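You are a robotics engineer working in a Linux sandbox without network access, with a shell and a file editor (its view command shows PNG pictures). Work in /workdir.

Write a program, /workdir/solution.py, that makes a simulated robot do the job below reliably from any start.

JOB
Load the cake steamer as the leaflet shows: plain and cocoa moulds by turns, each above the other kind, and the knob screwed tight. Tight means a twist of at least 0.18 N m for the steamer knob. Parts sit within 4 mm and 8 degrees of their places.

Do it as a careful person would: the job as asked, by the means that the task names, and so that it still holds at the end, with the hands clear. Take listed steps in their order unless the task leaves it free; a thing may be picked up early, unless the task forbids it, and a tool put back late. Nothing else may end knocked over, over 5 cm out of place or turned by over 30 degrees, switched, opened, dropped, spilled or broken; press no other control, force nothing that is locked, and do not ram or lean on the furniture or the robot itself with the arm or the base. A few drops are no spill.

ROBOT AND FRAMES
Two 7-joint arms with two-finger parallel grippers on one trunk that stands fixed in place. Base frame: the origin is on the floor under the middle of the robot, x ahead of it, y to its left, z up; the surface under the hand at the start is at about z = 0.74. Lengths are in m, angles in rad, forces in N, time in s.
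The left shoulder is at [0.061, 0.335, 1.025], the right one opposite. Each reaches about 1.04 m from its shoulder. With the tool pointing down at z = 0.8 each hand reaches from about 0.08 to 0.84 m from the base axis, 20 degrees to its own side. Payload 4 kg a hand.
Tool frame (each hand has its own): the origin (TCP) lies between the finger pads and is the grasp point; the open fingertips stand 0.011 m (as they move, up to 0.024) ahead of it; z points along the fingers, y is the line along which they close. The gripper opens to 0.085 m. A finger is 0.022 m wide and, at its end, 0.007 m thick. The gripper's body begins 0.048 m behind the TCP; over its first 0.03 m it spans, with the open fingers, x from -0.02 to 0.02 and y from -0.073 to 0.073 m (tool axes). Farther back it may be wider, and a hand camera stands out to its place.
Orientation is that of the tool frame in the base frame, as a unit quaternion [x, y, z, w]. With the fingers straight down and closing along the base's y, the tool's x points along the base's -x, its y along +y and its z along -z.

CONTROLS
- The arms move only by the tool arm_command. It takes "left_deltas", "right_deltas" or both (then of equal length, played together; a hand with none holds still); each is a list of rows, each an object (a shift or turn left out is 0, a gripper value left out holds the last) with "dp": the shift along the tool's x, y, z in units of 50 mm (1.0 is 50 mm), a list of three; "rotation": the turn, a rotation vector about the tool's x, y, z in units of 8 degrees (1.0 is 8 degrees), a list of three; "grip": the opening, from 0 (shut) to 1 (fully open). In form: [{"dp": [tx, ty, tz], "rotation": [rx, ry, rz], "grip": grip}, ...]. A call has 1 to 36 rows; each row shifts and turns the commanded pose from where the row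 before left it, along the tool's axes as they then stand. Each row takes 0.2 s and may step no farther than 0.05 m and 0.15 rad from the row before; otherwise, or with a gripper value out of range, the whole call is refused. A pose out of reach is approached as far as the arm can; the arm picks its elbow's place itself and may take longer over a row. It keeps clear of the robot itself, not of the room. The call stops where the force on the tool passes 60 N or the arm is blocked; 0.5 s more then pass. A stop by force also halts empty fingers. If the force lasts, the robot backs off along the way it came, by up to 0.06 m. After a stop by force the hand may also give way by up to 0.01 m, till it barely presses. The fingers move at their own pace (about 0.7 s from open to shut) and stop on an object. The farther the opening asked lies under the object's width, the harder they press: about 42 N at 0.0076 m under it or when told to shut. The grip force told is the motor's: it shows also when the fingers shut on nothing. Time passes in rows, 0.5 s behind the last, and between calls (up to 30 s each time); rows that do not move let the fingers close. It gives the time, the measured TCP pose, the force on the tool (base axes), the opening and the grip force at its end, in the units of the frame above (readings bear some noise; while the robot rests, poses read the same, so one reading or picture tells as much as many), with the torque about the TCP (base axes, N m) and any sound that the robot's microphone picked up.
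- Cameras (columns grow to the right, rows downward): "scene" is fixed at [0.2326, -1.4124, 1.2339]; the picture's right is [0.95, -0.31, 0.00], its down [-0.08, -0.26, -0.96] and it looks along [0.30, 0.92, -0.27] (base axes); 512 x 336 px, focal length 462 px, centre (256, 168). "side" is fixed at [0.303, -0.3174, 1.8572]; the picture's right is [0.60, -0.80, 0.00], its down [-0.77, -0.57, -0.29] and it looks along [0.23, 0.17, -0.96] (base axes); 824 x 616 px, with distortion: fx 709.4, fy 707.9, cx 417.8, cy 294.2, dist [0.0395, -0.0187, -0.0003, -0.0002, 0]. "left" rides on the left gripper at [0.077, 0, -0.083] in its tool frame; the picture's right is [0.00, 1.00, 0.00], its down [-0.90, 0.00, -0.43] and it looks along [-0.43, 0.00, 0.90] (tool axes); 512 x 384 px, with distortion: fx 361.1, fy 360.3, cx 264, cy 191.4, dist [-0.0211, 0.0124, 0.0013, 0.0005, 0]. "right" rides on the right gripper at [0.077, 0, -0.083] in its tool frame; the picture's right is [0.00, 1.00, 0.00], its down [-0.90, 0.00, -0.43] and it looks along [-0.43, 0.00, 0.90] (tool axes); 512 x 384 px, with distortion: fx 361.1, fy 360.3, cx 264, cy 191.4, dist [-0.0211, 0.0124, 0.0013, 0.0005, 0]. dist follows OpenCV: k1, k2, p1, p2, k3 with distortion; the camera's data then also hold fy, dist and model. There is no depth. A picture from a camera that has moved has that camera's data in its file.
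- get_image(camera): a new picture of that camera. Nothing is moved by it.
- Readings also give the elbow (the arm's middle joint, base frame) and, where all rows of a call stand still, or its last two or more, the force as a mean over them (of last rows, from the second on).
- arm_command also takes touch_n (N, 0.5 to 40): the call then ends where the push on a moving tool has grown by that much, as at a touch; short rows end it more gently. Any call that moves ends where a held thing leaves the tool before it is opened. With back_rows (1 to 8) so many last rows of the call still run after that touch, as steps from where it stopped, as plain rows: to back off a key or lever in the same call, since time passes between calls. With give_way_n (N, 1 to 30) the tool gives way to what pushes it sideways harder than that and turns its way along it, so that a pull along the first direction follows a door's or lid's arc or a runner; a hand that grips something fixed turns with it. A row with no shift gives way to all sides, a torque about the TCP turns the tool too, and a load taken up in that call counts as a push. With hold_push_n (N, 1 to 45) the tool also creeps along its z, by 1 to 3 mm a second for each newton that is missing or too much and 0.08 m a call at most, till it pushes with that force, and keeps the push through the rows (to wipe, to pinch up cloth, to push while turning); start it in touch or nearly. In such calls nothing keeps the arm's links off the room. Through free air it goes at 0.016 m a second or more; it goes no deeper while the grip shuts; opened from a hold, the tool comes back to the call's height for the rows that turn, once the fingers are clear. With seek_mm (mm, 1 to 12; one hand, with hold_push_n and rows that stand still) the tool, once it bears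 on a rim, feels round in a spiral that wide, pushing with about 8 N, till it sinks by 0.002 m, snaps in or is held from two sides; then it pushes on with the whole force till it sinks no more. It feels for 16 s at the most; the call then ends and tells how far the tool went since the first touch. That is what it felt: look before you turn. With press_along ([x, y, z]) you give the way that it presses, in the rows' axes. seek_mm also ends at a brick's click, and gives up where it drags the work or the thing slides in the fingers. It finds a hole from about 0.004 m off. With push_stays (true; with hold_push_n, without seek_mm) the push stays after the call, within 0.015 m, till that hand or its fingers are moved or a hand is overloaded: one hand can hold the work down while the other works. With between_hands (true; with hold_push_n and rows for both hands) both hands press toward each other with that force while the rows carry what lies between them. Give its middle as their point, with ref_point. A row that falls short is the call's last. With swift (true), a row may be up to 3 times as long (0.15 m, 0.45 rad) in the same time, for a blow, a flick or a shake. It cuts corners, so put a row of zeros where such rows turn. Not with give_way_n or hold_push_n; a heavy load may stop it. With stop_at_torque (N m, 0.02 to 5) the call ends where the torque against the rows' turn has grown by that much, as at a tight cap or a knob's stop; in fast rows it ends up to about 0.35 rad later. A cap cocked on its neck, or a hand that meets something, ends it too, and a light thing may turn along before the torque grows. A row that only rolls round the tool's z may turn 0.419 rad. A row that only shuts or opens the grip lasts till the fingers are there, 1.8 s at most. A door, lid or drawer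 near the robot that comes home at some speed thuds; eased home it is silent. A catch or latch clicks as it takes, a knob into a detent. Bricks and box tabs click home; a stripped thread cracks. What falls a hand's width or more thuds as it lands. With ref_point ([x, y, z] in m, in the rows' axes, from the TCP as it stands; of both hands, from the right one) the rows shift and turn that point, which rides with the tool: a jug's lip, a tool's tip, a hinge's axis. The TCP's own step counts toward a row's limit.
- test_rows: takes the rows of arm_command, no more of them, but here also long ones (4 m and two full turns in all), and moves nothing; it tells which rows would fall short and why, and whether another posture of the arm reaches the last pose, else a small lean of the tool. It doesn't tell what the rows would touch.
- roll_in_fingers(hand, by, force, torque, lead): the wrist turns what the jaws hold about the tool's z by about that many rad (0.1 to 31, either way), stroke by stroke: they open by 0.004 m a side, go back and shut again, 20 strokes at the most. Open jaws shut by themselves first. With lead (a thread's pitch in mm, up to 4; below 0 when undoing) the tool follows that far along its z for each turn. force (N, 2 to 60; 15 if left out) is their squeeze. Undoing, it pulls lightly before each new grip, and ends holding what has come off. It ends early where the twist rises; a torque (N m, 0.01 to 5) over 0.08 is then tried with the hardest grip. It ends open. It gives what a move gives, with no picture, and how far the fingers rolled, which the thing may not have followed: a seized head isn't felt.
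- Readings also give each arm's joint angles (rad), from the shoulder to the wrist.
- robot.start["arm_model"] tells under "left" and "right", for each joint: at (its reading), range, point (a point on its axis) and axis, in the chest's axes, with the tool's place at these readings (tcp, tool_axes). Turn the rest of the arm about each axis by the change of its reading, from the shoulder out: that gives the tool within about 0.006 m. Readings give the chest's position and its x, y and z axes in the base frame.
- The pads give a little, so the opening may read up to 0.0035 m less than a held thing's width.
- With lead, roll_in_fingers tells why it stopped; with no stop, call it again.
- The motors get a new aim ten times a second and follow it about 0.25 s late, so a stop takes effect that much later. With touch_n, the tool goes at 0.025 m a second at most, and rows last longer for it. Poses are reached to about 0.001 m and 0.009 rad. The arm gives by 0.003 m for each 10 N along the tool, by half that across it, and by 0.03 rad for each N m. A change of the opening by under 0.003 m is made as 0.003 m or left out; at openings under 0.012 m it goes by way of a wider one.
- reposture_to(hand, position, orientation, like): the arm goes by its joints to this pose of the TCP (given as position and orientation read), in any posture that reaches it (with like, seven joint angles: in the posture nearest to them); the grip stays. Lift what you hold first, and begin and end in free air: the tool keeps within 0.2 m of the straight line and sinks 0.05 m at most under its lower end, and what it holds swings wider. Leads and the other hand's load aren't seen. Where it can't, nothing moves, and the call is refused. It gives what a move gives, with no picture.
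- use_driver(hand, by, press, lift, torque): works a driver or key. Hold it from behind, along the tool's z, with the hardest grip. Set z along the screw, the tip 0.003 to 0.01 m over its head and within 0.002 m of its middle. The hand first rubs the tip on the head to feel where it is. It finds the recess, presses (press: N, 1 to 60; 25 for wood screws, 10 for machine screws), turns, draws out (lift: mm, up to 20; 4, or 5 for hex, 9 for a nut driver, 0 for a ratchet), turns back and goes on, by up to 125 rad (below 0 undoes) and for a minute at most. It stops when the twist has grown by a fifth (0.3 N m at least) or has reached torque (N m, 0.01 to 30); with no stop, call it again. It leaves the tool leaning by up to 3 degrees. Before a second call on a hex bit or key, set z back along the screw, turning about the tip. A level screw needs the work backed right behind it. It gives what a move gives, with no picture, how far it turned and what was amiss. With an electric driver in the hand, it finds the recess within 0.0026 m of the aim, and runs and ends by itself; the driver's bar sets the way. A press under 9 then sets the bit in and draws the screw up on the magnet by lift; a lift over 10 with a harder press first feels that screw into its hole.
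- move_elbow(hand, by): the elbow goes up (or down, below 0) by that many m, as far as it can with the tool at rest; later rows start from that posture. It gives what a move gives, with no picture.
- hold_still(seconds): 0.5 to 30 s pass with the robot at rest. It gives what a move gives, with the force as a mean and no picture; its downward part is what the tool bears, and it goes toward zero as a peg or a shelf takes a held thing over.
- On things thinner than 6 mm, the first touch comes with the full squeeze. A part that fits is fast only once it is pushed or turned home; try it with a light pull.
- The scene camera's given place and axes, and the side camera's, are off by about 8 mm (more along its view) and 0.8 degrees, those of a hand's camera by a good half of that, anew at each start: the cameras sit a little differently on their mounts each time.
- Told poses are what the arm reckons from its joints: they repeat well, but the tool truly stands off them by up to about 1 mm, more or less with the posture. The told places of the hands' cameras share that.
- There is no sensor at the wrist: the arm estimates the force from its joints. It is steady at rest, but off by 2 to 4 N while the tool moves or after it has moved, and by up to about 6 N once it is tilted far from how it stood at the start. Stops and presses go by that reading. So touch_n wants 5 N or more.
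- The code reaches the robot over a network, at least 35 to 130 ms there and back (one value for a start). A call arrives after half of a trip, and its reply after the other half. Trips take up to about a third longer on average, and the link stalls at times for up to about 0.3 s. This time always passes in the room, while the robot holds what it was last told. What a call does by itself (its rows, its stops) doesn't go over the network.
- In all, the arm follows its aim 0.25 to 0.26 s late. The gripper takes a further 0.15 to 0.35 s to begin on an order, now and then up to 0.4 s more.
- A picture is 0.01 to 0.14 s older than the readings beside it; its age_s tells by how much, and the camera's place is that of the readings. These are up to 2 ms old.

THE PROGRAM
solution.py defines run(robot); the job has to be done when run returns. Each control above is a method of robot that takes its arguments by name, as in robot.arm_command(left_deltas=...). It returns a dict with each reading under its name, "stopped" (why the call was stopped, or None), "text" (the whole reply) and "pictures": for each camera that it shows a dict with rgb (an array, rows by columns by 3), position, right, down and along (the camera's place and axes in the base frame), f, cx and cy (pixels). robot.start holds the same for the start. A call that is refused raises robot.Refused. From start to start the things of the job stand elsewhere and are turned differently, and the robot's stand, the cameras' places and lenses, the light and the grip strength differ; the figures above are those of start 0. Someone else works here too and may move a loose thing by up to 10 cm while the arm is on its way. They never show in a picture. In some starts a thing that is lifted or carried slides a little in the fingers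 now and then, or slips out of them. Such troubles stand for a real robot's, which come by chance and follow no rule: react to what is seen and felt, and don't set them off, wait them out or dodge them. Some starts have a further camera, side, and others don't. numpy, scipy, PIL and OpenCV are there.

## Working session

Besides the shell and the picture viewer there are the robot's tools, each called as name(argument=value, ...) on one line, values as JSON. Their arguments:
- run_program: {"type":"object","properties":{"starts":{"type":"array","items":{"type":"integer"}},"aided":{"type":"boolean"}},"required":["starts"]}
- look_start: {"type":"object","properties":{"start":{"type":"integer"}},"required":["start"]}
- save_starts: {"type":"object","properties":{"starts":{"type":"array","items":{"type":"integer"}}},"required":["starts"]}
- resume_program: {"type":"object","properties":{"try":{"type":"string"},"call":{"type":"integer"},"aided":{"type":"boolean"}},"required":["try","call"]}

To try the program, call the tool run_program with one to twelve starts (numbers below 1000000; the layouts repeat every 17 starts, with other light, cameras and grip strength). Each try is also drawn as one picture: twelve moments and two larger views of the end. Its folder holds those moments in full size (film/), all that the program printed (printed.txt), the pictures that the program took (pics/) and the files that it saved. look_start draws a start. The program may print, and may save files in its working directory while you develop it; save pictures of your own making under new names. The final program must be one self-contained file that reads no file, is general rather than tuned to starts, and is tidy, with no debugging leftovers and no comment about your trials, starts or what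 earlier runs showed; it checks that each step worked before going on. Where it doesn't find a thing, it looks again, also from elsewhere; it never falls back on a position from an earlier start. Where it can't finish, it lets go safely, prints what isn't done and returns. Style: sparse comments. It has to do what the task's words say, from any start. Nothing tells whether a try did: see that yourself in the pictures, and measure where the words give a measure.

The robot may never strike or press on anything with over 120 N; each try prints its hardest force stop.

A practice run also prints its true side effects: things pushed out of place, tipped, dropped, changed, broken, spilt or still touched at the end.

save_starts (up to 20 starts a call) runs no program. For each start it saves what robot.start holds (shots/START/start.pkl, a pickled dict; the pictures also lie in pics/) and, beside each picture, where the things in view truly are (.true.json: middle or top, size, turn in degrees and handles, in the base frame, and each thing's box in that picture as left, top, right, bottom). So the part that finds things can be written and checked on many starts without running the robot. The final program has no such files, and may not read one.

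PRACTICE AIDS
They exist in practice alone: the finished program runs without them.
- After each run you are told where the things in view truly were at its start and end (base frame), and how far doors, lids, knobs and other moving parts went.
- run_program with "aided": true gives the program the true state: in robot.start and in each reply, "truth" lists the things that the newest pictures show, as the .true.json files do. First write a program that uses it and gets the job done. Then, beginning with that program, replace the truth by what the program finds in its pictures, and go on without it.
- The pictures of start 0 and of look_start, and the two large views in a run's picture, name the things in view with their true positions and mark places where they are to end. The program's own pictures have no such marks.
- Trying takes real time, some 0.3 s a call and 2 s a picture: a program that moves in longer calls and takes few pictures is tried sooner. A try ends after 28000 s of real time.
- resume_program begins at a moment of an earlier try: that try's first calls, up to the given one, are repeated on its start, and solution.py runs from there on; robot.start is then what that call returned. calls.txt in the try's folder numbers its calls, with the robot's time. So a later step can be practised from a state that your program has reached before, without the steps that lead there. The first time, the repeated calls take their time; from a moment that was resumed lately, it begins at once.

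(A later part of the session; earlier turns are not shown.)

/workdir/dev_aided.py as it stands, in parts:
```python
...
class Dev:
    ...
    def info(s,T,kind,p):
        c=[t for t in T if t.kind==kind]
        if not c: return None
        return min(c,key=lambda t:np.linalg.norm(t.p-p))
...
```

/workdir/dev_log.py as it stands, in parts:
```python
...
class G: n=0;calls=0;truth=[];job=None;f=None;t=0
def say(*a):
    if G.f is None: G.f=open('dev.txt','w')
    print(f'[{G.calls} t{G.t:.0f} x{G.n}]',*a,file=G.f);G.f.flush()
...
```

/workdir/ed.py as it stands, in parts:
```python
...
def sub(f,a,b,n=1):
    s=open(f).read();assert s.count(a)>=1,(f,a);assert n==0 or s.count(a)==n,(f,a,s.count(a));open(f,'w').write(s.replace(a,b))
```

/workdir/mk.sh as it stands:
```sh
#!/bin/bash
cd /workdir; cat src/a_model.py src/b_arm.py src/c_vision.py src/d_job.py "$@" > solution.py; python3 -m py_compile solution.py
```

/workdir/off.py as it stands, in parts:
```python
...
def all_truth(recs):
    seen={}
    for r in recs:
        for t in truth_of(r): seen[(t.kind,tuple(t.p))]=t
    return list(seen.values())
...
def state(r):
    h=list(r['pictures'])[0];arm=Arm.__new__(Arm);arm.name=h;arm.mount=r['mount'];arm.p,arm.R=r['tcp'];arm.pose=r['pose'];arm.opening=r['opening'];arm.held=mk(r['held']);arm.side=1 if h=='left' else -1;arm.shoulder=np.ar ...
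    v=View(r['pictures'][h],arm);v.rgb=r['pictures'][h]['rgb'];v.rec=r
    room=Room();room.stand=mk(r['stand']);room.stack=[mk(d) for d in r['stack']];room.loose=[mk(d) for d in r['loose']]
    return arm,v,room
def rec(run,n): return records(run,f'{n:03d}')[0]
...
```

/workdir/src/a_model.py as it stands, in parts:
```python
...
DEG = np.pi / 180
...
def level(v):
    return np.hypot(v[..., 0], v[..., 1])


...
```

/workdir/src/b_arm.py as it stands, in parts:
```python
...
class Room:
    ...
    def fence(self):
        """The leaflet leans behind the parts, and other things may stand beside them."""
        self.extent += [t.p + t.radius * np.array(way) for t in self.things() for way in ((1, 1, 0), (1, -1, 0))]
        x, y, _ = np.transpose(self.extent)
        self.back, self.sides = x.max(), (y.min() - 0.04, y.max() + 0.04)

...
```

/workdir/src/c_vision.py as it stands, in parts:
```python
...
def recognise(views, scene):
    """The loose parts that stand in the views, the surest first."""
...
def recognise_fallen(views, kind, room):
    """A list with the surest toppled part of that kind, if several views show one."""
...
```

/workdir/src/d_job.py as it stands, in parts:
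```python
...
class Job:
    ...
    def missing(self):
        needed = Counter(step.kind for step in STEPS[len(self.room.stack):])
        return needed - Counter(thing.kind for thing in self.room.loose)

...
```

```bash
cd /workdir && cat src/d_job.py
```

```text
# Where to look for loose parts: ahead of the robot, aside from the stand, and the camera's lean and roll.
SIGHTS = [[(0.72, d, -25, 110) for d in (0.07, 0.2, 0.33, 0.45)] + [(0.5, d, -25, 110) for d in (0.45, 0.33, 0.2, 0.07)],
          [(0.33, d, -25, 110) for d in (0.05, 0.25, 0.45)] + [(x, 0.55, -25, 110) for x in (0.5, 0.7)]
          + [(0.82, d, -25, 180) for d in (0.35, 0.2, 0.05)],
          [(x, d, -10, 180) for x in (0.45, 0.62, 0.78) for d in (0.13, 0.27, 0.4)]]
# Offsets at which to try a part that doesn't go in, with a fresh look before each group.
PROBES = [0 * circle(1), 0.0018 * circle(6), np.vstack([0 * circle(1), 0.0031 * circle(12)[1::2]])]


class Job:
    def __init__(self, robot):
        self.robot = robot
        self.arms = [Arm(robot, 'left'), Arm(robot, 'right')]
        self.room = Room()
        self.plan = None
        self.tight = False

    def other(self, arm):
        return self.arms[arm is self.arms[0]]

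    def check(self, arm, stopped):
        if stopped:
            raise Trouble(f'the {arm.name} hand stopped on its way: {stopped}')

    def go(self, arm, goal):
        route = self.room.route(arm, goal)
        if route is None:
            raise Trouble(f'the {arm.name} hand has no clear way')
        self.check(arm, arm.move(*route))

    def park(self, arm):
        if np.linalg.norm((arm.pose - arm.home) * [1, 1, 1, 0.01, 0.01]) > 0.01:
            self.go(arm, arm.home)
        if abs(arm.joints[0] + arm.joints[2] - POSTURE[0]) > 1.5 or abs(arm.joints[4]) > 0.6:
            arm.reposture()

    def look_at(self, arm, target, distance, lean, roll):
        """A view of the target, or None if the hand can't get one."""
        self.park(self.other(arm))
        pose = self.room.vantage(arm, np.array(target), distance, lean * DEG, roll * DEG)
        if pose is None or self.room.route(arm, pose) is None:
            return None
        if arm.opening < 0.08:
            arm.grip(0.085)
        self.go(arm, pose)
        return arm.look()

    def look_across(self, arm):
        """A view of the steamer from the arm's own side, which leaves the other arm room to work."""
        heading, lean = 285 * DEG * arm.side, 30 * DEG
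        tcp = self.room.stand.p + 0.07 * UP - attitude(heading, lean) @ (EYE + 0.42 * GAZE)
        if np.linalg.norm(arm.p - tcp) > 0.02:
            self.go(arm, np.r_[tcp, heading, lean])
        return arm.look()

    def find_stand(self, arm):
        for x, y in ((0.6, -0.05), (0.6, 0.12), (0.6, -0.22), (0.45, 0), (0.7, 0)):
            view = self.look_at(arm, (x, y, TABLE + 0.03), 0.40, -15, 90)
            stand = view and find_stand(view)
            if stand:
                return stand
        raise Trouble('the stand was not found')

    def calibrate(self, arm):
        """Finds the stand, and with it where the hand's camera truly sits."""
        if self.room.stand is None:
            self.room.stand = self.find_stand(arm)
        target = np.r_[self.room.stand.p[:2], TABLE + 0.032]
        views = [self.look_at(arm, target, *way) for way in
                 ((0.31, 10, 25), (0.31, 10, 90), (0.33, -25, 110), (0.33, -25, 180), (0.33, -25, 250))]
        seen = [(view, stand) for view in views if view for stand in [find_stand(view)] if stand]
        result = len(seen) >= 4 and calibrate(*map(list, zip(*seen)))
        if not result:
            self.room.stand = None
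            raise Trouble(f'the {arm.name} camera could not be calibrated')
        self.room.stand, arm.mount = result
        arm.calibrated = True

    def find_steamer(self):
        """Looks from high up for the steamer, which may have been moved and may hold one more part."""
        room = self.room
        for arm in sorted(self.arms, key=lambda arm: level(arm.shoulder - room.stand.p)):
            for roll in (90, 180):
                view = self.look_at(arm, room.top_plate().p, 0.38, -20, roll)
                for model in (room, room.grown()) if view else ():
                    plate = model.top_plate()
                    for seen in spot(view, plate.kind, [plate.p[2]]):
                        trial = deepcopy(model)
                        trial.stand.p += seen.p - plate.p
                        if not room.stack:
                            trial.stand.R = seen.R
                        if level(seen.p - plate.p) < 0.15 and fit_stack([view], trial)[0] > 0.6:
                            room.stand, room.stack = trial.stand, trial.stack[:len(room.stack)]
                            return
        raise Trouble('the steamer was not found again')

    def locate(self, view, room, scene=()):
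        """Checks that the steamer is still in its place, and fits the model to it."""
        before = room.stand.p.copy()
        if fit_stack([view], room, scene)[0] < 0.4 or level(room.stand.p - before) > 0.007:
            room.stand.p = before
            room.settle()
            raise Trouble('the steamer is not where it was')

    def from_above(self, arm):
        top = np.r_[self.room.stand.p[:2], TABLE + ROD_TOP]
        return self.look_at(arm, top, 0.17, -25, arm.side * (arm.pose[3] - arm.bearing(top)) / DEG)

    def shows_seated(self, arm):
        """Whether the last part of the stack is seen in its seat, from above or from either side."""
        room = self.room
        looks = [(arm, self.from_above, 0.7), (self.other(arm), self.look_across, 0.48), (arm, self.look_across, 0.48)]
        # From above, the rod hides a spacer.
        for hand, look, enough in looks[room.stack[-1].kind == 'spacer':]:
            view, trial = look(hand), deepcopy(room)
            if view and fit_stack([view], trial)[0] > 0.4 and level(trial.stand.p - room.stand.p) < 0.007:
                share, count = support([view], trial.stack[-1], trial.things())
                if share > enough and count > 12:
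                    room.stand, room.stack[:] = trial.stand, trial.stack
                    return True
        return False

    def enter(self, arm):
        """Counts the next step as done if its part is seen in its seat."""
        room, seated = self.room, False
        room.stack.append(room.seat(len(room.stack)))
        try:
            seated = self.shows_seated(arm)
        finally:
            if seated:
                self.plan, room.tried = None, []
            else:
                room.stack.pop()
        return seated

    def missing(self):
        needed = Counter(step.kind for step in STEPS[len(self.room.stack):])
        return needed - Counter(thing.kind for thing in self.room.loose)

    def survey(self):
        room, views = self.room, []
        for sights in SIGHTS:
            for arm in self.arms:
                views += [self.look_at(arm, (x, room.stand.p[1] + arm.side * d, TABLE + 0.01), 0.31, lean, roll)
                          for x, d, lean, roll in sights]
            room.loose = recognise([view for view in views if view], [room.stand] + room.stack)
            if not self.missing():
                break
        room.fence()
        for kind in self.missing():
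            if kind not in PLATES:
                room.loose += recognise_fallen([view for view in views if view], kind, room)
                room.fence()

    def free_hands(self):
        """Puts back what is held, and takes the hands straight up out of the work."""
        for arm in self.arms:
            if arm.squeeze > 3 and not arm.held:
                arm.grip(arm.opening + 0.012)
            if arm.held:
                load = arm.load()
                arm.move(arm.lifted(max(self.room.rise(load), 0) if load.p[2] < TABLE + ROD_TOP else 0), speed=0.05)
                self.set_down(arm, self.plan.thing, self.plan.pick[3])
            if arm.p[2] < TABLE + 0.22:
                arm.move(arm.lifted(TABLE + 0.22 - arm.p[2]), speed=0.08)

    def take_stock(self):
        """Finds out afresh where everything is."""
        room = self.room
        self.free_hands()
        if all(arm.calibrated for arm in self.arms):
            self.find_steamer()
        for arm in self.arms:
            if not arm.calibrated:
                self.calibrate(arm)
        # A part that has left the fingers may be in its seat after all.
        if self.plan:
            self.enter(self.plan.arm)
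        if len(room.stack) < len(STEPS):
            self.survey()
        if not self.missing():
            self.plan = None

    def pick(self, plan):
        arm, thing, room = plan.arm, plan.thing, self.room
        shape = thing.shape
        self.park(self.other(arm))
        arm.grip(shape.width + 0.03)
        self.go(arm, raised(plan.pick, room.rise(thing)))
        seen = refind(arm.look(), thing, room.things())
        if seen is None:
            raise Trouble(f'the {thing.kind} is no longer where it was')
        heading, lean = plan.pick[3:]
        if thing.fallen:
            pose = slant_pose(seen, heading, lean + thing.slant(heading))
        else:
            pose = grip_pose(shape, seen.p, heading, lean)
        thing.p, thing.R = seen.p, seen.R
        arm.grip(shape.width + 0.012)
        self.check(arm, arm.move(raised(pose, 0.04), speed=0.08))
        if arm.feel(pose, speed=0.025) > 0.003:
            raise Trouble(f'the fingers met something at the {thing.kind}')
        arm.grip(shape.width - SQUEEZE.get(thing.kind, 0.012))
        if not arm.holds(shape):
            raise Trouble(f'the {thing.kind} is not in the fingers')
        arm.take(thing)
        arm.held.p[1] = 0
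        self.plan = plan
        room.loose.remove(thing)
        if thing.kind in MOULDS and not thing.fallen:
            room.vacant.append(thing.p)
        self.check(arm, arm.move(raised(pose, room.rise(thing)), speed=0.08))

    def release(self, arm, seat):
        width, arm.held = arm.held.shape.width, None
        arm.play([arm.pose], pressing=True)
        arm.grip(width + 0.006)
        self.check(arm, arm.move(arm.lifted(self.room.rise(seat)), speed=0.1))

    def set_down(self, arm, spot, heading):
        self.go(arm, raised(arm.pose_for(spot, heading), self.room.rise(spot)))
        fit_load(arm.look(), arm, self.room.things())
        pose = arm.pose_for(spot, heading)
        arm.move(raised(pose, self.room.rise(spot)), speed=0.05)
        if arm.feel(raised(pose, -0.003), speed=0.025) > 0.012:
            raise Trouble(f'something is in the way of setting the {spot.kind} down')
        self.room.loose.append(spot)
        self.plan = None
        self.release(arm, spot)

    def shift(self, thing, spots):
        """Moves the part to the easiest of the spots; False if there is no way to any."""
        plan = self.room.best_plan(self.arms, [thing], spots)
        if plan:
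            self.room.tried.append((plan.arm.name, plan.pick[4]))
            self.pick(plan)
            self.set_down(plan.arm, plan.seat, plan.place[3])
        return plan is not None

    def relay(self, thing, later):
        """Moves a part to a vacant spot from which it can be put into that room's next seat."""
        room, seats = self.room, [later.seat(len(later.stack))]
        return self.shift(thing, [t for t in room.free_spots(thing)
                                  if level(t.p - room.stand.p) > 0.2 and later.best_plan(self.arms, [t], seats)])

    def stand_up(self, thing):
        """Sets a fallen part on its foot if there is room for it, if need be after laying it down another way."""
        room = self.room
        spots = room.free_spots(thing) + [Thing(thing.kind, np.r_[thing.middle[:2], thing.ground])]
        if self.shift(thing, spots):
            return
        if thing.kind in ('spacer', 'sleeve'):
            thing.p, thing.R = 2 * thing.middle - thing.p, thing.R * [1, -1, -1]
            if self.shift(thing, spots):
                return
        for spot in spots[:-1]:
            ways = [lying(thing.kind, spot.p, bearing) for bearing in np.arange(0, 360, 30) * DEG]
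            plans = [room.best_plan(self.arms, [way], [spot]) for way in ways]
            if self.shift(thing, [plan.thing for plan in plans if plan and plan.cost < 2]):
                self.shift(room.loose[-1], [spot])
                return

    def make_way(self):
        """Picks up what has fallen, and moves aside any part that the growing steamer would come to shut in."""
        room = self.room
        for thing in [t for t in room.loose if t.fallen]:
            self.stand_up(thing)
        for thing in [t for t in room.standing() if t.kind not in PLATES and level(t.p - room.stand.p) < 0.2]:
            later = room.when_needed(thing)
            plan = later.best_plan(self.arms, [thing], [later.seat(len(later.stack))])
            if plan is None or plan.cost > 3:
                self.relay(thing, later)

    def check_steamer(self, arm):
        """Looks at the steamer while the hand holds a part over it."""
        if arm.held.kind in MOULDS:
            self.locate(arm.look(), self.room, [arm.load()])
        else:
            view = self.look_across(self.other(arm))
            self.park(self.other(arm))
            self.locate(view, deepcopy(self.room), [arm.load()])

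    def start_thread(self, arm):
        """Presses and turns the knob; a light pull then tells whether the thread has taken."""
        for _ in range(2):
            arm.feel(raised(arm.pose, -0.005), speed=0.012)
            pressed = Thing('knob', arm.load().p - 0.004 * UP)
            arm.play([arm.pose_for(pressed, arm.pose[3] - k * NOTCH) for k in range(1, 6)], pressing=True)
        rest = arm.pose
        arm.play([raised(rest, 0.0035)] * 2, pressing=True)
        taken = arm.p[2] - rest[2] < 0.0018
        arm.play([rest], pressing=True)
        self.room.turned = 10 * NOTCH * taken
        return taken

    def lower(self, arm, pose, rise):
        """Whether the part goes from that far above the pose all the way into its place."""
        if arm.held.kind == 'knob':
            return arm.feel(pose, speed=0.012) < 0.003 and self.start_thread(arm)
        if arm.held.kind in MOULDS:
            if arm.feel(raised(pose, 0.0005), speed=0.025) > 0.003:
                return False
            self.check_steamer(arm)
            return True
        return (arm.feel(raised(pose, rise - 0.038), speed=0.012) < 0.006
                and 0.0015 < arm.feel(raised(pose, -0.0045), speed=0.025) < 0.008)

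    def place(self, plan):
        arm, room = plan.arm, self.room
        index, rise = len(room.stack), room.rise(plan.seat)
        self.go(arm, raised(arm.pose_for(plan.seat, plan.place[3]), rise))
        for offsets in PROBES:
            if fit_load(arm.look(), arm, room.things()) < 0.35:
                raise Trouble(f'the {arm.held.kind} sits badly in the fingers')
            self.check_steamer(arm)
            seat = room.seat(index)
            for offset in offsets:
                pose = shifted(arm.pose_for(seat, plan.place[3]), offset)
                self.check(arm, arm.move(raised(pose, rise), speed=0.05))
                if self.lower(arm, pose, rise):
                    self.release(arm, seat)
                    return
                self.check(arm, arm.move(arm.lifted(pose[2] + rise - arm.p[2]), speed=0.05))
        raise Trouble(f'the {seat.kind} does not go into its place')

    def fill(self):
        room = self.room
        seat = room.seat(len(room.stack))
        needed = sum(step.kind == seat.kind for step in STEPS[len(room.stack):])
        things = [t for t in room.standing() if t.kind == seat.kind][:needed]
        plan = room.best_plan(self.arms, things, [seat])
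        if plan is None:
            if seat.kind not in PLATES and any(self.relay(thing, room) for thing in things):
                return
            raise Trouble(f'no {seat.kind} was found within reach')
        arm = plan.arm
        room.tried.append((arm.name, plan.pick[4]))
        # Each arm stands a little off its told pose, so the one that works does the measuring.
        if seat.kind not in MOULDS and plan.place[4] < 0.4:
            self.park(self.other(arm))
            arm.grip(0.06)
            self.go(arm, raised(plan.place, room.rise(seat) + 0.01))
            self.locate(arm.look(), room)
        elif seat.kind not in MOULDS or not room.stack:
            self.locate(self.from_above(arm) or self.look_across(arm), room)
        self.pick(plan)
        self.place(plan)
        if not self.enter(arm):
            raise Trouble(f'the {seat.kind} is not seen in its place')

    def regrip(self, arm, poses):
        """Takes the knob afresh at the start of a stroke."""
        shape = SHAPES['knob']
        arm.grip(shape.width + 0.012)
        self.check(arm, arm.play([pose for pose in poses[::-1] if pose[3] > arm.pose[3] - NOTCH / 2]))
        arm.grip(0)
        if not arm.holds(shape):
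            raise Trouble('the knob is not in the fingers')

    def screw(self):
        """Runs the knob down, then turns it on by notches until it takes the pressed-down stand along."""
        room, shape = self.room, SHAPES['knob']
        stroke = room.stroke(self.arms)
        if stroke is None:
            raise Trouble('no hand has room to turn the knob')
        arm, headings, lean = stroke
        room.tried.append((arm.name, lean))
        self.locate(self.from_above(arm) or self.look_across(arm), room)
        axis = room.stand.p[:2].copy()
        start = grip_pose(shape, room.stack[-1].p, headings[0], lean)
        arm.grip(shape.width + 0.012)
        self.go(arm, raised(start, 0.02))
        if arm.feel(start, speed=0.025) > 0.003:
            raise Trouble('the fingers met something at the knob')
        ahead, yaws, twists = [], [], []
        while not self.tight:
            if room.turned > (2 * TURNS + 1) * 2 * np.pi:
                raise Trouble('the knob does not get tight')
            if not len(ahead):
                poses = grip_pose(shape, np.r_[axis, room.stack[-1].p[2]], headings, lean)
                self.regrip(arm, poses)
                ahead = poses[1:] - np.outer(headings[0] - headings[1:], [0, 0, PITCH / (2 * np.pi), 0, 0])
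            count = max(int(((TURNS - 0.3) * 2 * np.pi - room.turned) / NOTCH), 1)
            step, ahead = ahead[:count], ahead[count:]
            self.check(arm, arm.play(raised(step, -0.004 if count == 1 else -0.0015), pressing=True))
            room.turned += len(step) * NOTCH
            follow_turn(self.look_across(self.other(arm)), room)
            yaws.append(room.stand.yaw)
            if count == 1:
                twists.append(arm.torque[2])
                dragged = wrap(yaws[-3:][0] - yaws[-1]) > 4 * DEG
                self.tight = dragged or np.mean(twists[-4:]) - np.median(twists) > 0.27
        arm.grip(shape.width + 0.012)
        self.check(arm, arm.move(arm.lifted(0.03), speed=0.1))
        room.turned = max(room.turned, TURNS * 2 * np.pi)
        self.tight = self.shows_seated(arm)
        if not self.tight:
            raise Trouble('the knob binds before it is down')

    def work(self):
        for arm in self.arms:
            arm.reposture()
        troubles, sure = Counter(), False
        while not self.tight:
            try:
                if not sure:
                    self.take_stock()
                    sure = True
                if len(self.room.stack) < len(STEPS):
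                    self.make_way()
                    self.fill()
                else:
                    self.screw()
            except (Trouble, self.robot.Refused):
                sure = False
                troubles[len(self.room.stack)] += 1
                if max(troubles.values()) == 6:
                    raise

    def leave(self):
        self.free_hands()
        for arm in self.arms:
            self.park(arm)


def run(robot):
    job = Job(robot)
    for task in (job.work, job.leave):
        try:
            task()
        except (Trouble, robot.Refused) as trouble:
            print(f'Stopped: {trouble}.')
    if not job.tight:
        steps = [step.kind for step in STEPS[len(job.room.stack):]]
        print('Not done: ' + ', '.join([f'putting in the {kind}' for kind in steps] + ['screwing the knob tight']))
```

```bash
cd /workdir && cat dev_log.py dev_drop.py t47.py off.py summ.py ed.py; cat /tmp/bash_jobs.1000/7ae5f2d957b6/stdout | tail -40
```

```text
import pickle,sys,traceback,time
NAMES={'plain batter mould':'plain','cocoa batter mould':'cocoa','spacer tube':'spacer','steamer tier':'tier','drip cover':'cover','grip sleeve':'sleeve','steamer knob':'knob','steamer stand':'stand'}
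class G: n=0;calls=0;truth=[];job=None;f=None;t=0
def say(*a):
    if G.f is None: G.f=open('dev.txt','w')
    print(f'[{G.calls} t{G.t:.0f} x{G.n}]',*a,file=G.f);G.f.flush()
def truth_of(r):
    out=[]
    for t in r.get('truth',[]):
        if t['name'] in NAMES:
            k=NAMES[t['name']];o=Thing(k,t['centre'],turn(UP*t['yaw']*DEG));o.p[2]=t['foot_top_z'][0];o.info=t;out.append(o)
    return out
def err(t):
    c=[q for q in G.truth if q.kind==t.kind]
    if not c: return f'{t.kind} {np.round(t.p,4)} tilt {t.tilt/DEG:.1f}'
    q=min(c,key=lambda q:np.linalg.norm(q.p-t.p));mid=t.p+t.R[:,2]*t.height/2
    return f'{t.kind} err {np.round((np.r_[mid[:2],t.p[2]]-q.p)*1e3,1)} tilt {t.tilt/DEG:.1f}/{q.info["tilt"]}'+(f' yaw {wrap(t.yaw-q.yaw,np.pi/2)/DEG:.1f}' if t.kind in('stand','tier') else '')
class Log:
    def __init__(s,robot): s.r=robot;s.start=robot.start;s.L=[];s.Refused=robot.Refused
    def __getattr__(s,k):
        f=getattr(s.r,k)
        def g(**kw):
            G.calls+=1
            try: r=f(**kw)
            except s.Refused as e: say('REFUSED',k,e);raise
            s.L.append((k,kw,{a:b for a,b in r.items() if a not in('pictures',)}));G.t=r.get('t',G.t)
            if k=='get_image': G.truth=truth_of(r);G.last=r
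            if r.get('stopped'): say('  stopped:',r['stopped'])
            for l in r['text'].split('\n'):
                if any(w in l for w in('sound','heard','thud','crack','click','fell short','falls short')): say('  TEXT',l[:200])
            return r
        return g
def hook(owner,name,after=None,before=None):
    f=owner[name] if isinstance(owner,dict) else getattr(owner,name)
    def g(*a,**k):
        if before: before(*a,**k)
        r=f(*a,**k)
        if after: after(r,*a,**k)
        return r
    if isinstance(owner,dict): owner[name]=g
    else: setattr(owner,name,g)
def dump(t): return t and (t.kind,t.p.copy(),t.R.copy())
def on_look(v,arm):
    G.n+=1;tag=sys._getframe(2).f_code.co_name;room=G.job.room;r=G.last
    rec=dict(pictures={arm.name:r['pictures'][arm.name]},truth=r.get('truth',[]),tag=tag,tcp=(arm.p,arm.R),pose=arm.pose,opening=arm.opening,mount=arm.mount,held=dump(arm.held),stand=dump(room.stand),stack=[dump(t) for t in room.stack],loose=[dump(t) for t in room.loose],call=G.calls,turned=room.turned,vacant=list(room.vacant),extent=list(room.extent),mounts=[a.mount for a in G.job.arms])
    pickle.dump(rec,open(f'x{G.n:03d}_{arm.name}_{tag}.pkl','wb'))
D=globals()
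hook(Arm,'look',on_look)
hook(Arm,'feel',lambda r,arm,*a,**k:say(f'  feel left {r*1e3:.1f} F',np.round(arm.force,1)))
hook(Arm,'reposture',lambda r,arm:say('  reposture',arm.name,arm.joints))
hook(Arm,'holds',lambda r,arm,sh:r or say('  NOT HELD',arm.opening,arm.squeeze))
hook(D,'follow_turn',lambda r,v,room:say(f'  turned {room.turned/2/np.pi:.2f} yaw {room.stand.yaw/DEG:.1f}',err(room.stand),*[(round(a.p[2],4),np.round(a.force,0).tolist(),a.torque[2]) for a in G.job.arms if a.squeeze>3],[(t.info['yaw'],t.info['centre']) for t in G.truth if t.kind in('knob','stand')]))
hook(Job,'start_thread',lambda r,job,arm:say('  thread',r,[(x[2][arm.name+'_position'][2],x[2][arm.name+'_contact_force'][2]) for x in job.robot.L[-4:]]))
hook(Job,'take_stock',before=lambda job:say('TAKE STOCK'))
hook(Job,'set_down',before=lambda job,arm,s,h:say('SET DOWN',s.kind,np.round(s.p,3)))
hook(Job,'shows_seated',lambda r,job,arm:r or say('NOT SEATED'))
hook(D,'calibrate',lambda r,v,s:say('cal',len(v),r and (err(r[0]),np.round(r[1][:3]*1e3,1),np.round(r[1][3:]/DEG,2))))
hook(D,'recognise',lambda r,*a:say('recognise',len(r),*[f'{t.kind[:3]}{t.score:.2f}' for t in r]))
hook(D,'refind',lambda r,v,t,s:say('  refind',r and f'{r.score:.2f} moved {np.round((r.p-t.p)*1e3,1)} {err(r)}'))
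hook(D,'fit_stack',lambda r,v,room,*a:sys._getframe(2).f_code.co_name=='follow_turn' or say(f'  stack {r[0]:.2f}/{r[1]}',err(room.stand),'|',room.stack and err(room.stack[-1])+' s=%.2f/%d'%support(v,room.stack[-1],room.things()+list(a[0] if a else []))))
hook(D,'fit_load',lambda r,v,arm,s:say(f'  load {r:.2f}/%.2f'%support([v],arm.load(),s)[0],err(arm.load()),'moved',np.round((arm.held.p-G.held.p)*1e3,1),'w',arm.opening,'prior',G.prior),lambda v,arm,s:(setattr(G,'held',arm.held.copy()),setattr(G,'prior',err(arm.load())[len(arm.held.kind):])))
hook(Job,'pick',before=lambda job,p:say(f'== {len(job.room.stack)} {p.thing.kind} {p.arm.name} cost {p.cost:.2f} lean {p.pick[4]/DEG:.0f} h {p.pick[3]/DEG:.0f}->{p.place[3]/DEG:.0f}'))
hook(Job,'__init__',lambda r,job,robot:setattr(G,'job',job))
hook(Trouble,'__init__',before=lambda e,*a:say('TROUBLE',*a))
run0=run
def run(robot):
    robot=Log(robot);t0=time.time()
    try: run0(robot)
    except Exception: say(traceback.format_exc());print('EXCEPTION')
    finally:
        pickle.dump(robot.L,open('log.pkl','wb'));say('end, real',round(time.time()-t0),'cpu',round(time.process_time()))


# practice only: makes parts fall, to exercise the recovery
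MODE=None
class Done(BaseException): pass
def fallen_truth(): return [(t.kind,t.info['centre'],t.info['tilt']) for t in G.truth if t.info['tilt']>5]
hook(D,'recognise_fallen',lambda r,v,k,s:say('FALLEN',k,[(round(t.score,2),np.round(t.middle,3).tolist(),round(t.tilt/DEG)) for t in r]))
hook(Job,'stand_up',before=lambda job,t:say('STAND UP',t.kind,np.round(t.middle,3),round(t.tilt/DEG)))
hook(Job,'find_steamer',lambda r,job:say('TRUTH tilted',fallen_truth()))
def tip(job,thing,rng):
    room=job.room
    plans=[p for a in job.arms for p in room.plans(a,thing,thing) if p.cost<3]
    rng.shuffle(plans)
    for p in plans:
        a=p.arm;top=raised(p.pick,room.rise(thing)+.02)
        if room.route(a,raised(p.pick,room.rise(thing))) is None and np.linalg.norm(a.pose-a.home)<.1: continue
        end=top.copy();end[4]+=-np.sign(top[4]+1e-3)*rng.uniform(62,80)*DEG
        way=between(top,end,1,.1)
        if abs(end[4])>56*DEG or np.min(a.margins(way))<0.002: continue
        if room.clearance(placed_at(np.vstack(hand_points(.06)),way),thing).min()<.006: continue
        job.pick(p);a.move(top,end);a.held=None;a.grip(thing.shape.width+.03);a.move(a.lifted(.05));say('TIPPED',thing.kind);job.plan=None
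        return True
    say('cannot tip',thing.kind)
make_way0,go0=Job.make_way,Job.go
def make_way1(job):
    if not hasattr(G,'rng'):
        G.rng=np.random.default_rng(int(job.robot.start['pictures']['left']['rgb'].sum()));G.drops=0
        G.mode=MODE or ('tip','real')[G.rng.integers(2)];say('MODE',G.mode)
        if G.mode=='tip':
            for kind in ['spacer',G.rng.choice(['sleeve','knob']),G.rng.choice(['plain','cocoa'])]:
                things=[t for t in job.room.loose if t.kind==kind];G.rng.shuffle(things)
                any(tip(job,t,G.rng) for t in things)
            raise Trouble('tipped on purpose')
    make_way0(job)
    if G.mode=='tip' and len(job.room.stack)>=1: say('missing',job.missing());raise Done
def go1(job,arm,goal):
    if sys._getframe(1).f_code.co_name=='place' and G.mode=='real' and arm.held.kind not in PLATES and G.drops<4 and G.rng.random()<.4:
        route=job.room.route(arm,goal);poses=[];here=arm.pose
        for g in route:
            if poses: poses.append(here)
            poses.extend(between(here,g,.036,.12));here=g
        k=G.rng.integers(len(poses)+1);G.drops+=1;poses=(poses+[here]*3)[:k+3];w=arm.held.shape.width
        if len(poses)>36: arm.play(poses[:-10]);k-=len(poses)-10;poses=poses[-10:]
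        r0=arm.robot
        class R:
            def arm_command(s,**kw):
                kw[arm.name+'_deltas'][k]['grip']=(w+.012)/.085;return r0.arm_command(**kw)
        arm.robot=R();say('DROP',arm.held.kind,'row',k,np.round(poses[k][:3],3),'to go',round(level(poses[k][:3]-goal[:3]),3))
        try: arm.play(poses)
        finally: arm.robot=r0
    go0(job,arm,goal)
Job.make_way,Job.go=make_way1,go1
run1=run
def run(robot):
    try: run1(robot)
    except Done: pass
from off import *
from multiprocessing import Pool
def one(a):
    run,last=a
    R=[rec(run,n) for n in range(last-45,last+1)];R=[r for r in R if r['tag']=='look_at']
    S=[state(r) for r in R];views=[s[1] for s in S];room=S[-1][2]
    scene=[room.stand]+room.stack;scene+=recognise(views,scene)
    T=[t for t in all_truth(R) if t.info['tilt']>5];out=[]
    for q in T:
        c=np.array(q.info['centre']);t0=time.time()
        found=[(k,t) for v in views for k,t in enumerate(spot_fallen(v,q.kind,scene)[:5])]
        res=[]
        for k,t in found:
            vs=[v for v in views if level(v.p-t.p)<.25];t.score=examine(vs,t,scene);sh,n=support(vs,t,scene)
            res.append((t.score,k,sh,n,level(t.middle-c),dump(t)))
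        res.sort(key=lambda r:-r[0]);pickle.dump(res,open(f'/tmp/f_{run}_{q.kind}.pkl','wb'))
        tr=[r for r in res if r[4]<.006];fa=[r for r in res if r[4]>=.006]
        f=lambda r:f'#{r[1]} {r[2]:.2f}/{r[3]} d{r[4]*1e3:.0f} t{mk(r[5]).tilt/DEG:.0f} b{np.arctan2(r[5][2][1,2],r[5][2][0,2])/DEG:.0f}'
        out.append(f'{run[4:]} {q.kind} t{q.info["tilt"]} {time.time()-t0:.0f}s TRUE x{len(tr)} '+' | '.join(map(f,tr[:3]))+'\n      FALSE '+' | '.join(f'{r[2]:.2f}/{r[3]}@{r[5][1][0]:.2f},{r[5][1][1]:.2f}' for r in fa[:7]))
    return '\n'.join(out)
def dump(t): return (t.kind,t.p,t.R)
if __name__=='__main__':
    A=[(f'029_start{s}',n) for s,n in ((123,75),(124,78),(125,76),(126,79),(127,77),(128,75),(129,77),(130,76),(131,78))]
    for r in Pool(2).imap(one,A): print(r,flush=True)
import pickle,glob,time,sys,json
from solution import *
NAMES={'plain batter mould':'plain','cocoa batter mould':'cocoa','spacer tube':'spacer','steamer tier':'tier','drip cover':'cover','grip sleeve':'sleeve','steamer knob':'knob','steamer stand':'stand'}
class FakeArm:
    def __init__(s,name): s.name=name;s.mount=np.zeros(6);s.held=None
def truth_of(r):
    out=[]
    for t in r.get('truth',[]):
        if t['name'] in NAMES:
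            k=NAMES[t['name']];o=Thing(k,t['centre'],turn(UP*t['yaw']*DEG));o.p[2]=t['foot_top_z'][0];o.info=t;out.append(o)
    return out
def view_of(r,arm):
    pic=r['pictures'][arm.name]
    C=Rotation.from_matrix(np.array([pic[k] for k in('right','down','along')]).T).as_matrix()
    arm.R=C@np.array([[0,1,0],[-.9026,0,-.4305],[-.4305,0,.9026]]);arm.p=pic['position']-arm.R@{'left':[.07728,-.00098,-.0819],'right':[.077,-.0009,-.0835]}[arm.name];arm.opening=r['opening']
    v=View(pic,arm);v.rec=r;v.rgb=pic['rgb'];return v
def records(run,pat='*'):
    return [dict(pickle.load(open(f,'rb')),file=f) for f in sorted(glob.glob(f'runs/{run}/x*{pat}*.pkl'))]
def all_truth(recs):
    seen={}
    for r in recs:
        for t in truth_of(r): seen[(t.kind,tuple(t.p))]=t
    return list(seen.values())
def draw(v,things,scene=None,sc=2,crop=None,label=''):
    im=cv2.resize(v.rgb[...,::-1],None,fx=sc,fy=sc,interpolation=cv2.INTER_CUBIC)
    cs,_=cv2.findContours(cv2.resize(v.open,None,fx=sc,fy=sc,interpolation=0),cv2.RETR_LIST,cv2.CHAIN_APPROX_SIMPLE);cv2.drawContours(im,cs,-1,(255,128,0),1)
    for t in things:
        e=v.edges(t,scene or things,1.5)
        for u,ok in zip(v.project(e.points),e.found&(abs(e.miss)<1.2)):
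            cv2.circle(im,(int(round((u[0]+.5)*sc-.5)),int(round((u[1]+.5)*sc-.5))),1,(0,255,0) if ok else (0,0,255),-1)
    cv2.putText(im,label,(5,22),0,.7,(0,255,255),2)
    return im
def sheet(ims,out,cols,sc=1):
    ims=[cv2.resize(i,None,fx=sc,fy=sc,interpolation=cv2.INTER_AREA) for i in ims]
    while len(ims)%cols: ims.append(ims[0]*0)
    cv2.imwrite(out,np.vstack([np.hstack(ims[i:i+cols]) for i in range(0,len(ims),cols)]))
RUNS=[f'016_start{s}' for s in(1,2,3,5,8,10,12,14)]
def mk(d): return d and Thing(*d)
def state(r):
    h=list(r['pictures'])[0];arm=Arm.__new__(Arm);arm.name=h;arm.mount=r['mount'];arm.p,arm.R=r['tcp'];arm.pose=r['pose'];arm.opening=r['opening'];arm.held=mk(r['held']);arm.side=1 if h=='left' else -1;arm.shoulder=np.array([.061,.335*arm.side,1.025])
    v=View(r['pictures'][h],arm);v.rgb=r['pictures'][h]['rgb'];v.rec=r
    room=Room();room.stand=mk(r['stand']);room.stack=[mk(d) for d in r['stack']];room.loose=[mk(d) for d in r['loose']]
    return arm,v,room
def rec(run,n): return records(run,f'{n:03d}')[0]
def crop(v,im,p,half,sc):
    u=np.round(v.project(p)).astype(int);a=np.clip(u-half,0,[512-2*half,384-2*half]);return im[a[1]*sc:(a[1]+2*half)*sc,a[0]*sc:(a[0]+2*half)*sc]
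import sys,re,glob
for d in sorted(glob.glob(f'runs/{sys.argv[1]}_start*'),key=lambda d:int(d.split('start')[1])):
    L=open(d+'/dev.txt').read().split('\n');step='-';ev=[];probes=0
    for l in L:
        if '] == ' in l: step=l.split('== ')[1].split()[0]
        m=re.search(r'x(\d+)\] *(TROUBLE|REFUSED|SET DOWN|NOT SEATED|TEXT|thread False|Traceback)(.*)',l)
        if m: ev.append(f'{step}/x{m[1]}:{m[2] if m[2]!="TROUBLE" else ""}{m[3][:60]}')
        m=re.search(r'feel left ([\d.]+)',l)
        if m and float(m[1])>3 and not(step=='13' and m[1] in('4.9','5.0','4.8','5.1')): ev.append(f'{step}:feel{m[1]}')
    t=[re.search(r'turned ([\d.]+) yaw ([-\d.]+).*\], ([-\d.e]+)\)\] \[',l) for l in L if ' turned ' in l];t=[m for m in t if m]
    print(d[5:],*ev,sep=' | ')
    if t: print('      turns',t[-1][1],'tq',[float(m[3]) for m in t[-7:]],'yaw',[float(m[2]) for m in t[-4:]])
A,B,C,D,L='src/a_model.py','src/b_arm.py','src/c_vision.py','src/d_job.py','dev_log.py'
def sub(f,a,b,n=1):
    s=open(f).read();assert s.count(a)>=1,(f,a);assert n==0 or s.count(a)==n,(f,a,s.count(a));open(f,'w').write(s.replace(a,b))
start123 plain t65 339s TRUE x12 #0 0.81/716 d0 t63 b-74 | #0 0.82/717 d0 t63 b-74 | #0 0.80/717 d0 t63 b-74
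      FALSE 0.59/56@0.17,0.42 | 0.55/62@1.02,0.12 | 0.45/443@0.87,0.10 | 0.41/435@0.75,0.45 | 0.47/66@0.78,-0.74 | 0.39/522@0.86,0.11 | 0.43/106@0.21,-0.39
start124 spacer t90 99s TRUE x1 #0 0.73/529 d1 t90 b-72
      FALSE 1.00/32@0.15,-0.43 | 0.97/33@0.17,0.43 | 0.88/40@0.68,-0.72 | 0.67/55@0.23,0.54 | 0.66/32@0.99,0.11 | 0.62/52@0.22,-0.18 | 0.58/53@0.81,-0.71
start124 cocoa t65 336s TRUE x9 #0 0.80/690 d1 t66 b-40 | #0 0.79/691 d1 t66 b-40 | #0 0.78/690 d0 t66 b-40
      FALSE 0.87/45@0.17,-0.43 | 0.60/410@0.82,0.12 | 0.62/154@0.21,-0.12 | 0.60/155@0.23,-0.13 | 0.55/403@0.82,0.13 | 0.53/73@0.58,-0.69 | 0.36/605@0.70,0.48
start125 spacer t90 113s TRUE x4 #2 0.67/458 d0 t90 b-89 | #0 0.67/459 d0 t90 b-90 | #0 0.66/508 d0 t90 b90
      FALSE 0.85/41@0.68,-0.79 | 0.72/67@0.23,0.29 | 0.71/56@0.21,0.32 | 0.69/52@0.21,-0.27 | 0.66/47@0.16,0.42 | 0.63/57@0.22,-0.50 | 0.58/53@0.81,-0.78
start126 plain t90 345s TRUE x4 #0 0.67/728 d1 t88 b86 | #1 0.68/730 d1 t88 b86 | #0 0.68/730 d1 t88 b86
      FALSE 0.48/112@0.19,0.24 | 0.30/164@0.19,-0.07 | 0.47/110@0.19,0.24 | 0.39/173@0.19,-0.01 | 0.51/88@0.69,0.62 | 0.48/166@0.19,-0.12 | 0.49/181@0.19,-0.26
start127 plain t65 337s TRUE x9 #0 0.79/768 d1 t65 b-76 | #0 0.79/769 d0 t63 b-76 | #0 0.78/771 d1 t63 b-75
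      FALSE 0.94/35@0.51,0.79 | 0.54/440@0.86,0.19 | 0.55/437@0.86,0.19 | 0.51/154@0.21,0.14 | 0.45/159@0.21,0.01 | 0.39/355@0.91,0.17 | 0.47/83@0.60,-0.65
start128 plain t90 356s TRUE x5 #0 0.80/728 d0 t89 b-105 | #0 0.71/736 d0 t89 b-105 | #0 0.67/734 d1 t90 b-105
      FALSE 0.46/80@0.20,-0.52 | 0.34/502@0.82,0.07 | 0.46/74@0.48,0.61 | 0.37/438@0.82,0.08 | 0.45/110@0.20,-0.41 | 0.42/117@0.21,-0.40 | 0.41/100@0.21,0.23
start129 spacer t90 98s TRUE x0 
      FALSE 0.51/523@0.78,-0.26 | 0.57/51@0.19,-0.49 | 0.45/444@0.78,-0.33 | 0.43/283@0.79,-0.11 | 0.43/522@0.74,-0.27 | 0.40/256@0.55,-0.10 | 0.45/110@0.55,-0.75
start130 spacer t90 101s TRUE x1 #2 0.60/604 d1 t91 b-100
      FALSE 0.79/53@1.00,0.06 | 0.48/304@0.73,-0.24 | 0.58/55@0.80,-0.79 | 0.52/254@0.52,-0.45 | 0.39/399@0.43,-0.44 | 0.50/215@0.66,-0.72 | 0.45/380@0.74,-0.24
start131 spacer t90 103s TRUE x4 #0 0.63/479 d0 t90 b86 | #0 0.60/478 d1 t90 b-94 | #3 0.43/503 d2 t90 b85
      FALSE 0.71/59@0.18,-0.50 | 0.77/31@0.15,0.46 | 0.52/272@0.49,0.37 | 0.59/54@0.79,-0.72 | 0.56/57@0.55,-0.67 | 0.57/51@0.16,0.50 | 0.51/377@0.55,0.48
start131 cocoa t90 321s TRUE x2 #0 0.65/612 d1 t88 b157 | #1 0.23/560 d4 t64 b78
      FALSE 0.64/78@0.19,-0.38 | 0.57/76@0.79,-0.71 | 0.51/391@0.81,0.01 | 0.51/171@0.19,-0.05 | 0.52/169@0.19,-0.18 | 0.51/176@0.19,-0.18 | 0.54/76@0.19,0.36
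```

```bash
cd /workdir && ./mk.sh && cat > t49.py <<'E'
from off import *
from multiprocessing import Pool
def one(a):
    run,last=a
    R=[rec(run,n) for n in range(last-45,last+1)];R=[r for r in R if r['tag']=='look_at']
    S=[state(r) for r in R];views=[s[1] for s in S];room=S[-1][2]
    room.extent=list(R[-1].get('extent',[]))
    room.loose=recognise(views,[room.stand]+room.stack);room.fence()
    T=[t for t in all_truth(R) if t.info['tilt']>5];out=[]
    for q in T:
        c=np.array(q.info['centre']);t0=time.time()
        f=recognise_fallen(views,q.kind,room)
        out.append(f'{run[4:]} {q.kind} t{q.info["tilt"]} at {np.round(c,3)} {time.time()-t0:.0f}s -> '+' '.join(f'{t.score:.2f} d{level(t.middle-c)*1e3:.0f} t{t.tilt/DEG:.0f}' for t in f))
    return '\n'.join(out)
if __name__=='__main__':
    A=[(f'029_start{s}',n) for s,n in ((129,77),(130,76),(123,75),(124,78),(125,76),(131,78))]
    for r in Pool(2).imap(one,A): print(r,flush=True)
E
timeout 570 python3 t49.py
```

```text
start129 spacer t90 at [0.677 0.075 0.753] 95s -> 0.69 d1 t89
start130 spacer t90 at [0.661 0.113 0.753] 100s -> 0.65 d1 t91
start123 plain t65 at [ 0.615 -0.415  0.768] 286s -> 0.83 d0 t63
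start124 spacer t90 at [ 0.715 -0.181  0.753] 94s -> 0.78 d1 t90
start124 cocoa t65 at [ 0.646 -0.18   0.768] 263s -> 0.84 d0 t67
```

```bash
cd /workdir && pkill -f t49.py; python3 - <<'E'
from ed import *
sub('dev_drop.py',"    if G.mode=='tip' and len(job.room.stack)>=1: say('missing',job.missing());raise Done",
"    if G.mode=='tip' and (len(job.room.stack)>=4 or not job.missing() and not any(t.fallen for t in job.room.loose)):\n        say('missing',job.missing(),[t.kind for t in job.room.loose if t.fallen]);raise Done")
sub('dev_drop.py',"G.drops<4 and G.rng.random()<.4","G.drops<3 and G.rng.random()<.4")
sub('dev_drop.py',"['spacer',G.rng.choice(['sleeve','knob']),G.rng.choice(['plain','cocoa'])]","[G.rng.choice(['spacer','sleeve','knob']),G.rng.choice(['plain','cocoa'])]")
E
./mk.sh dev_log.py dev_drop.py && echo ok
```

```text
ok
```

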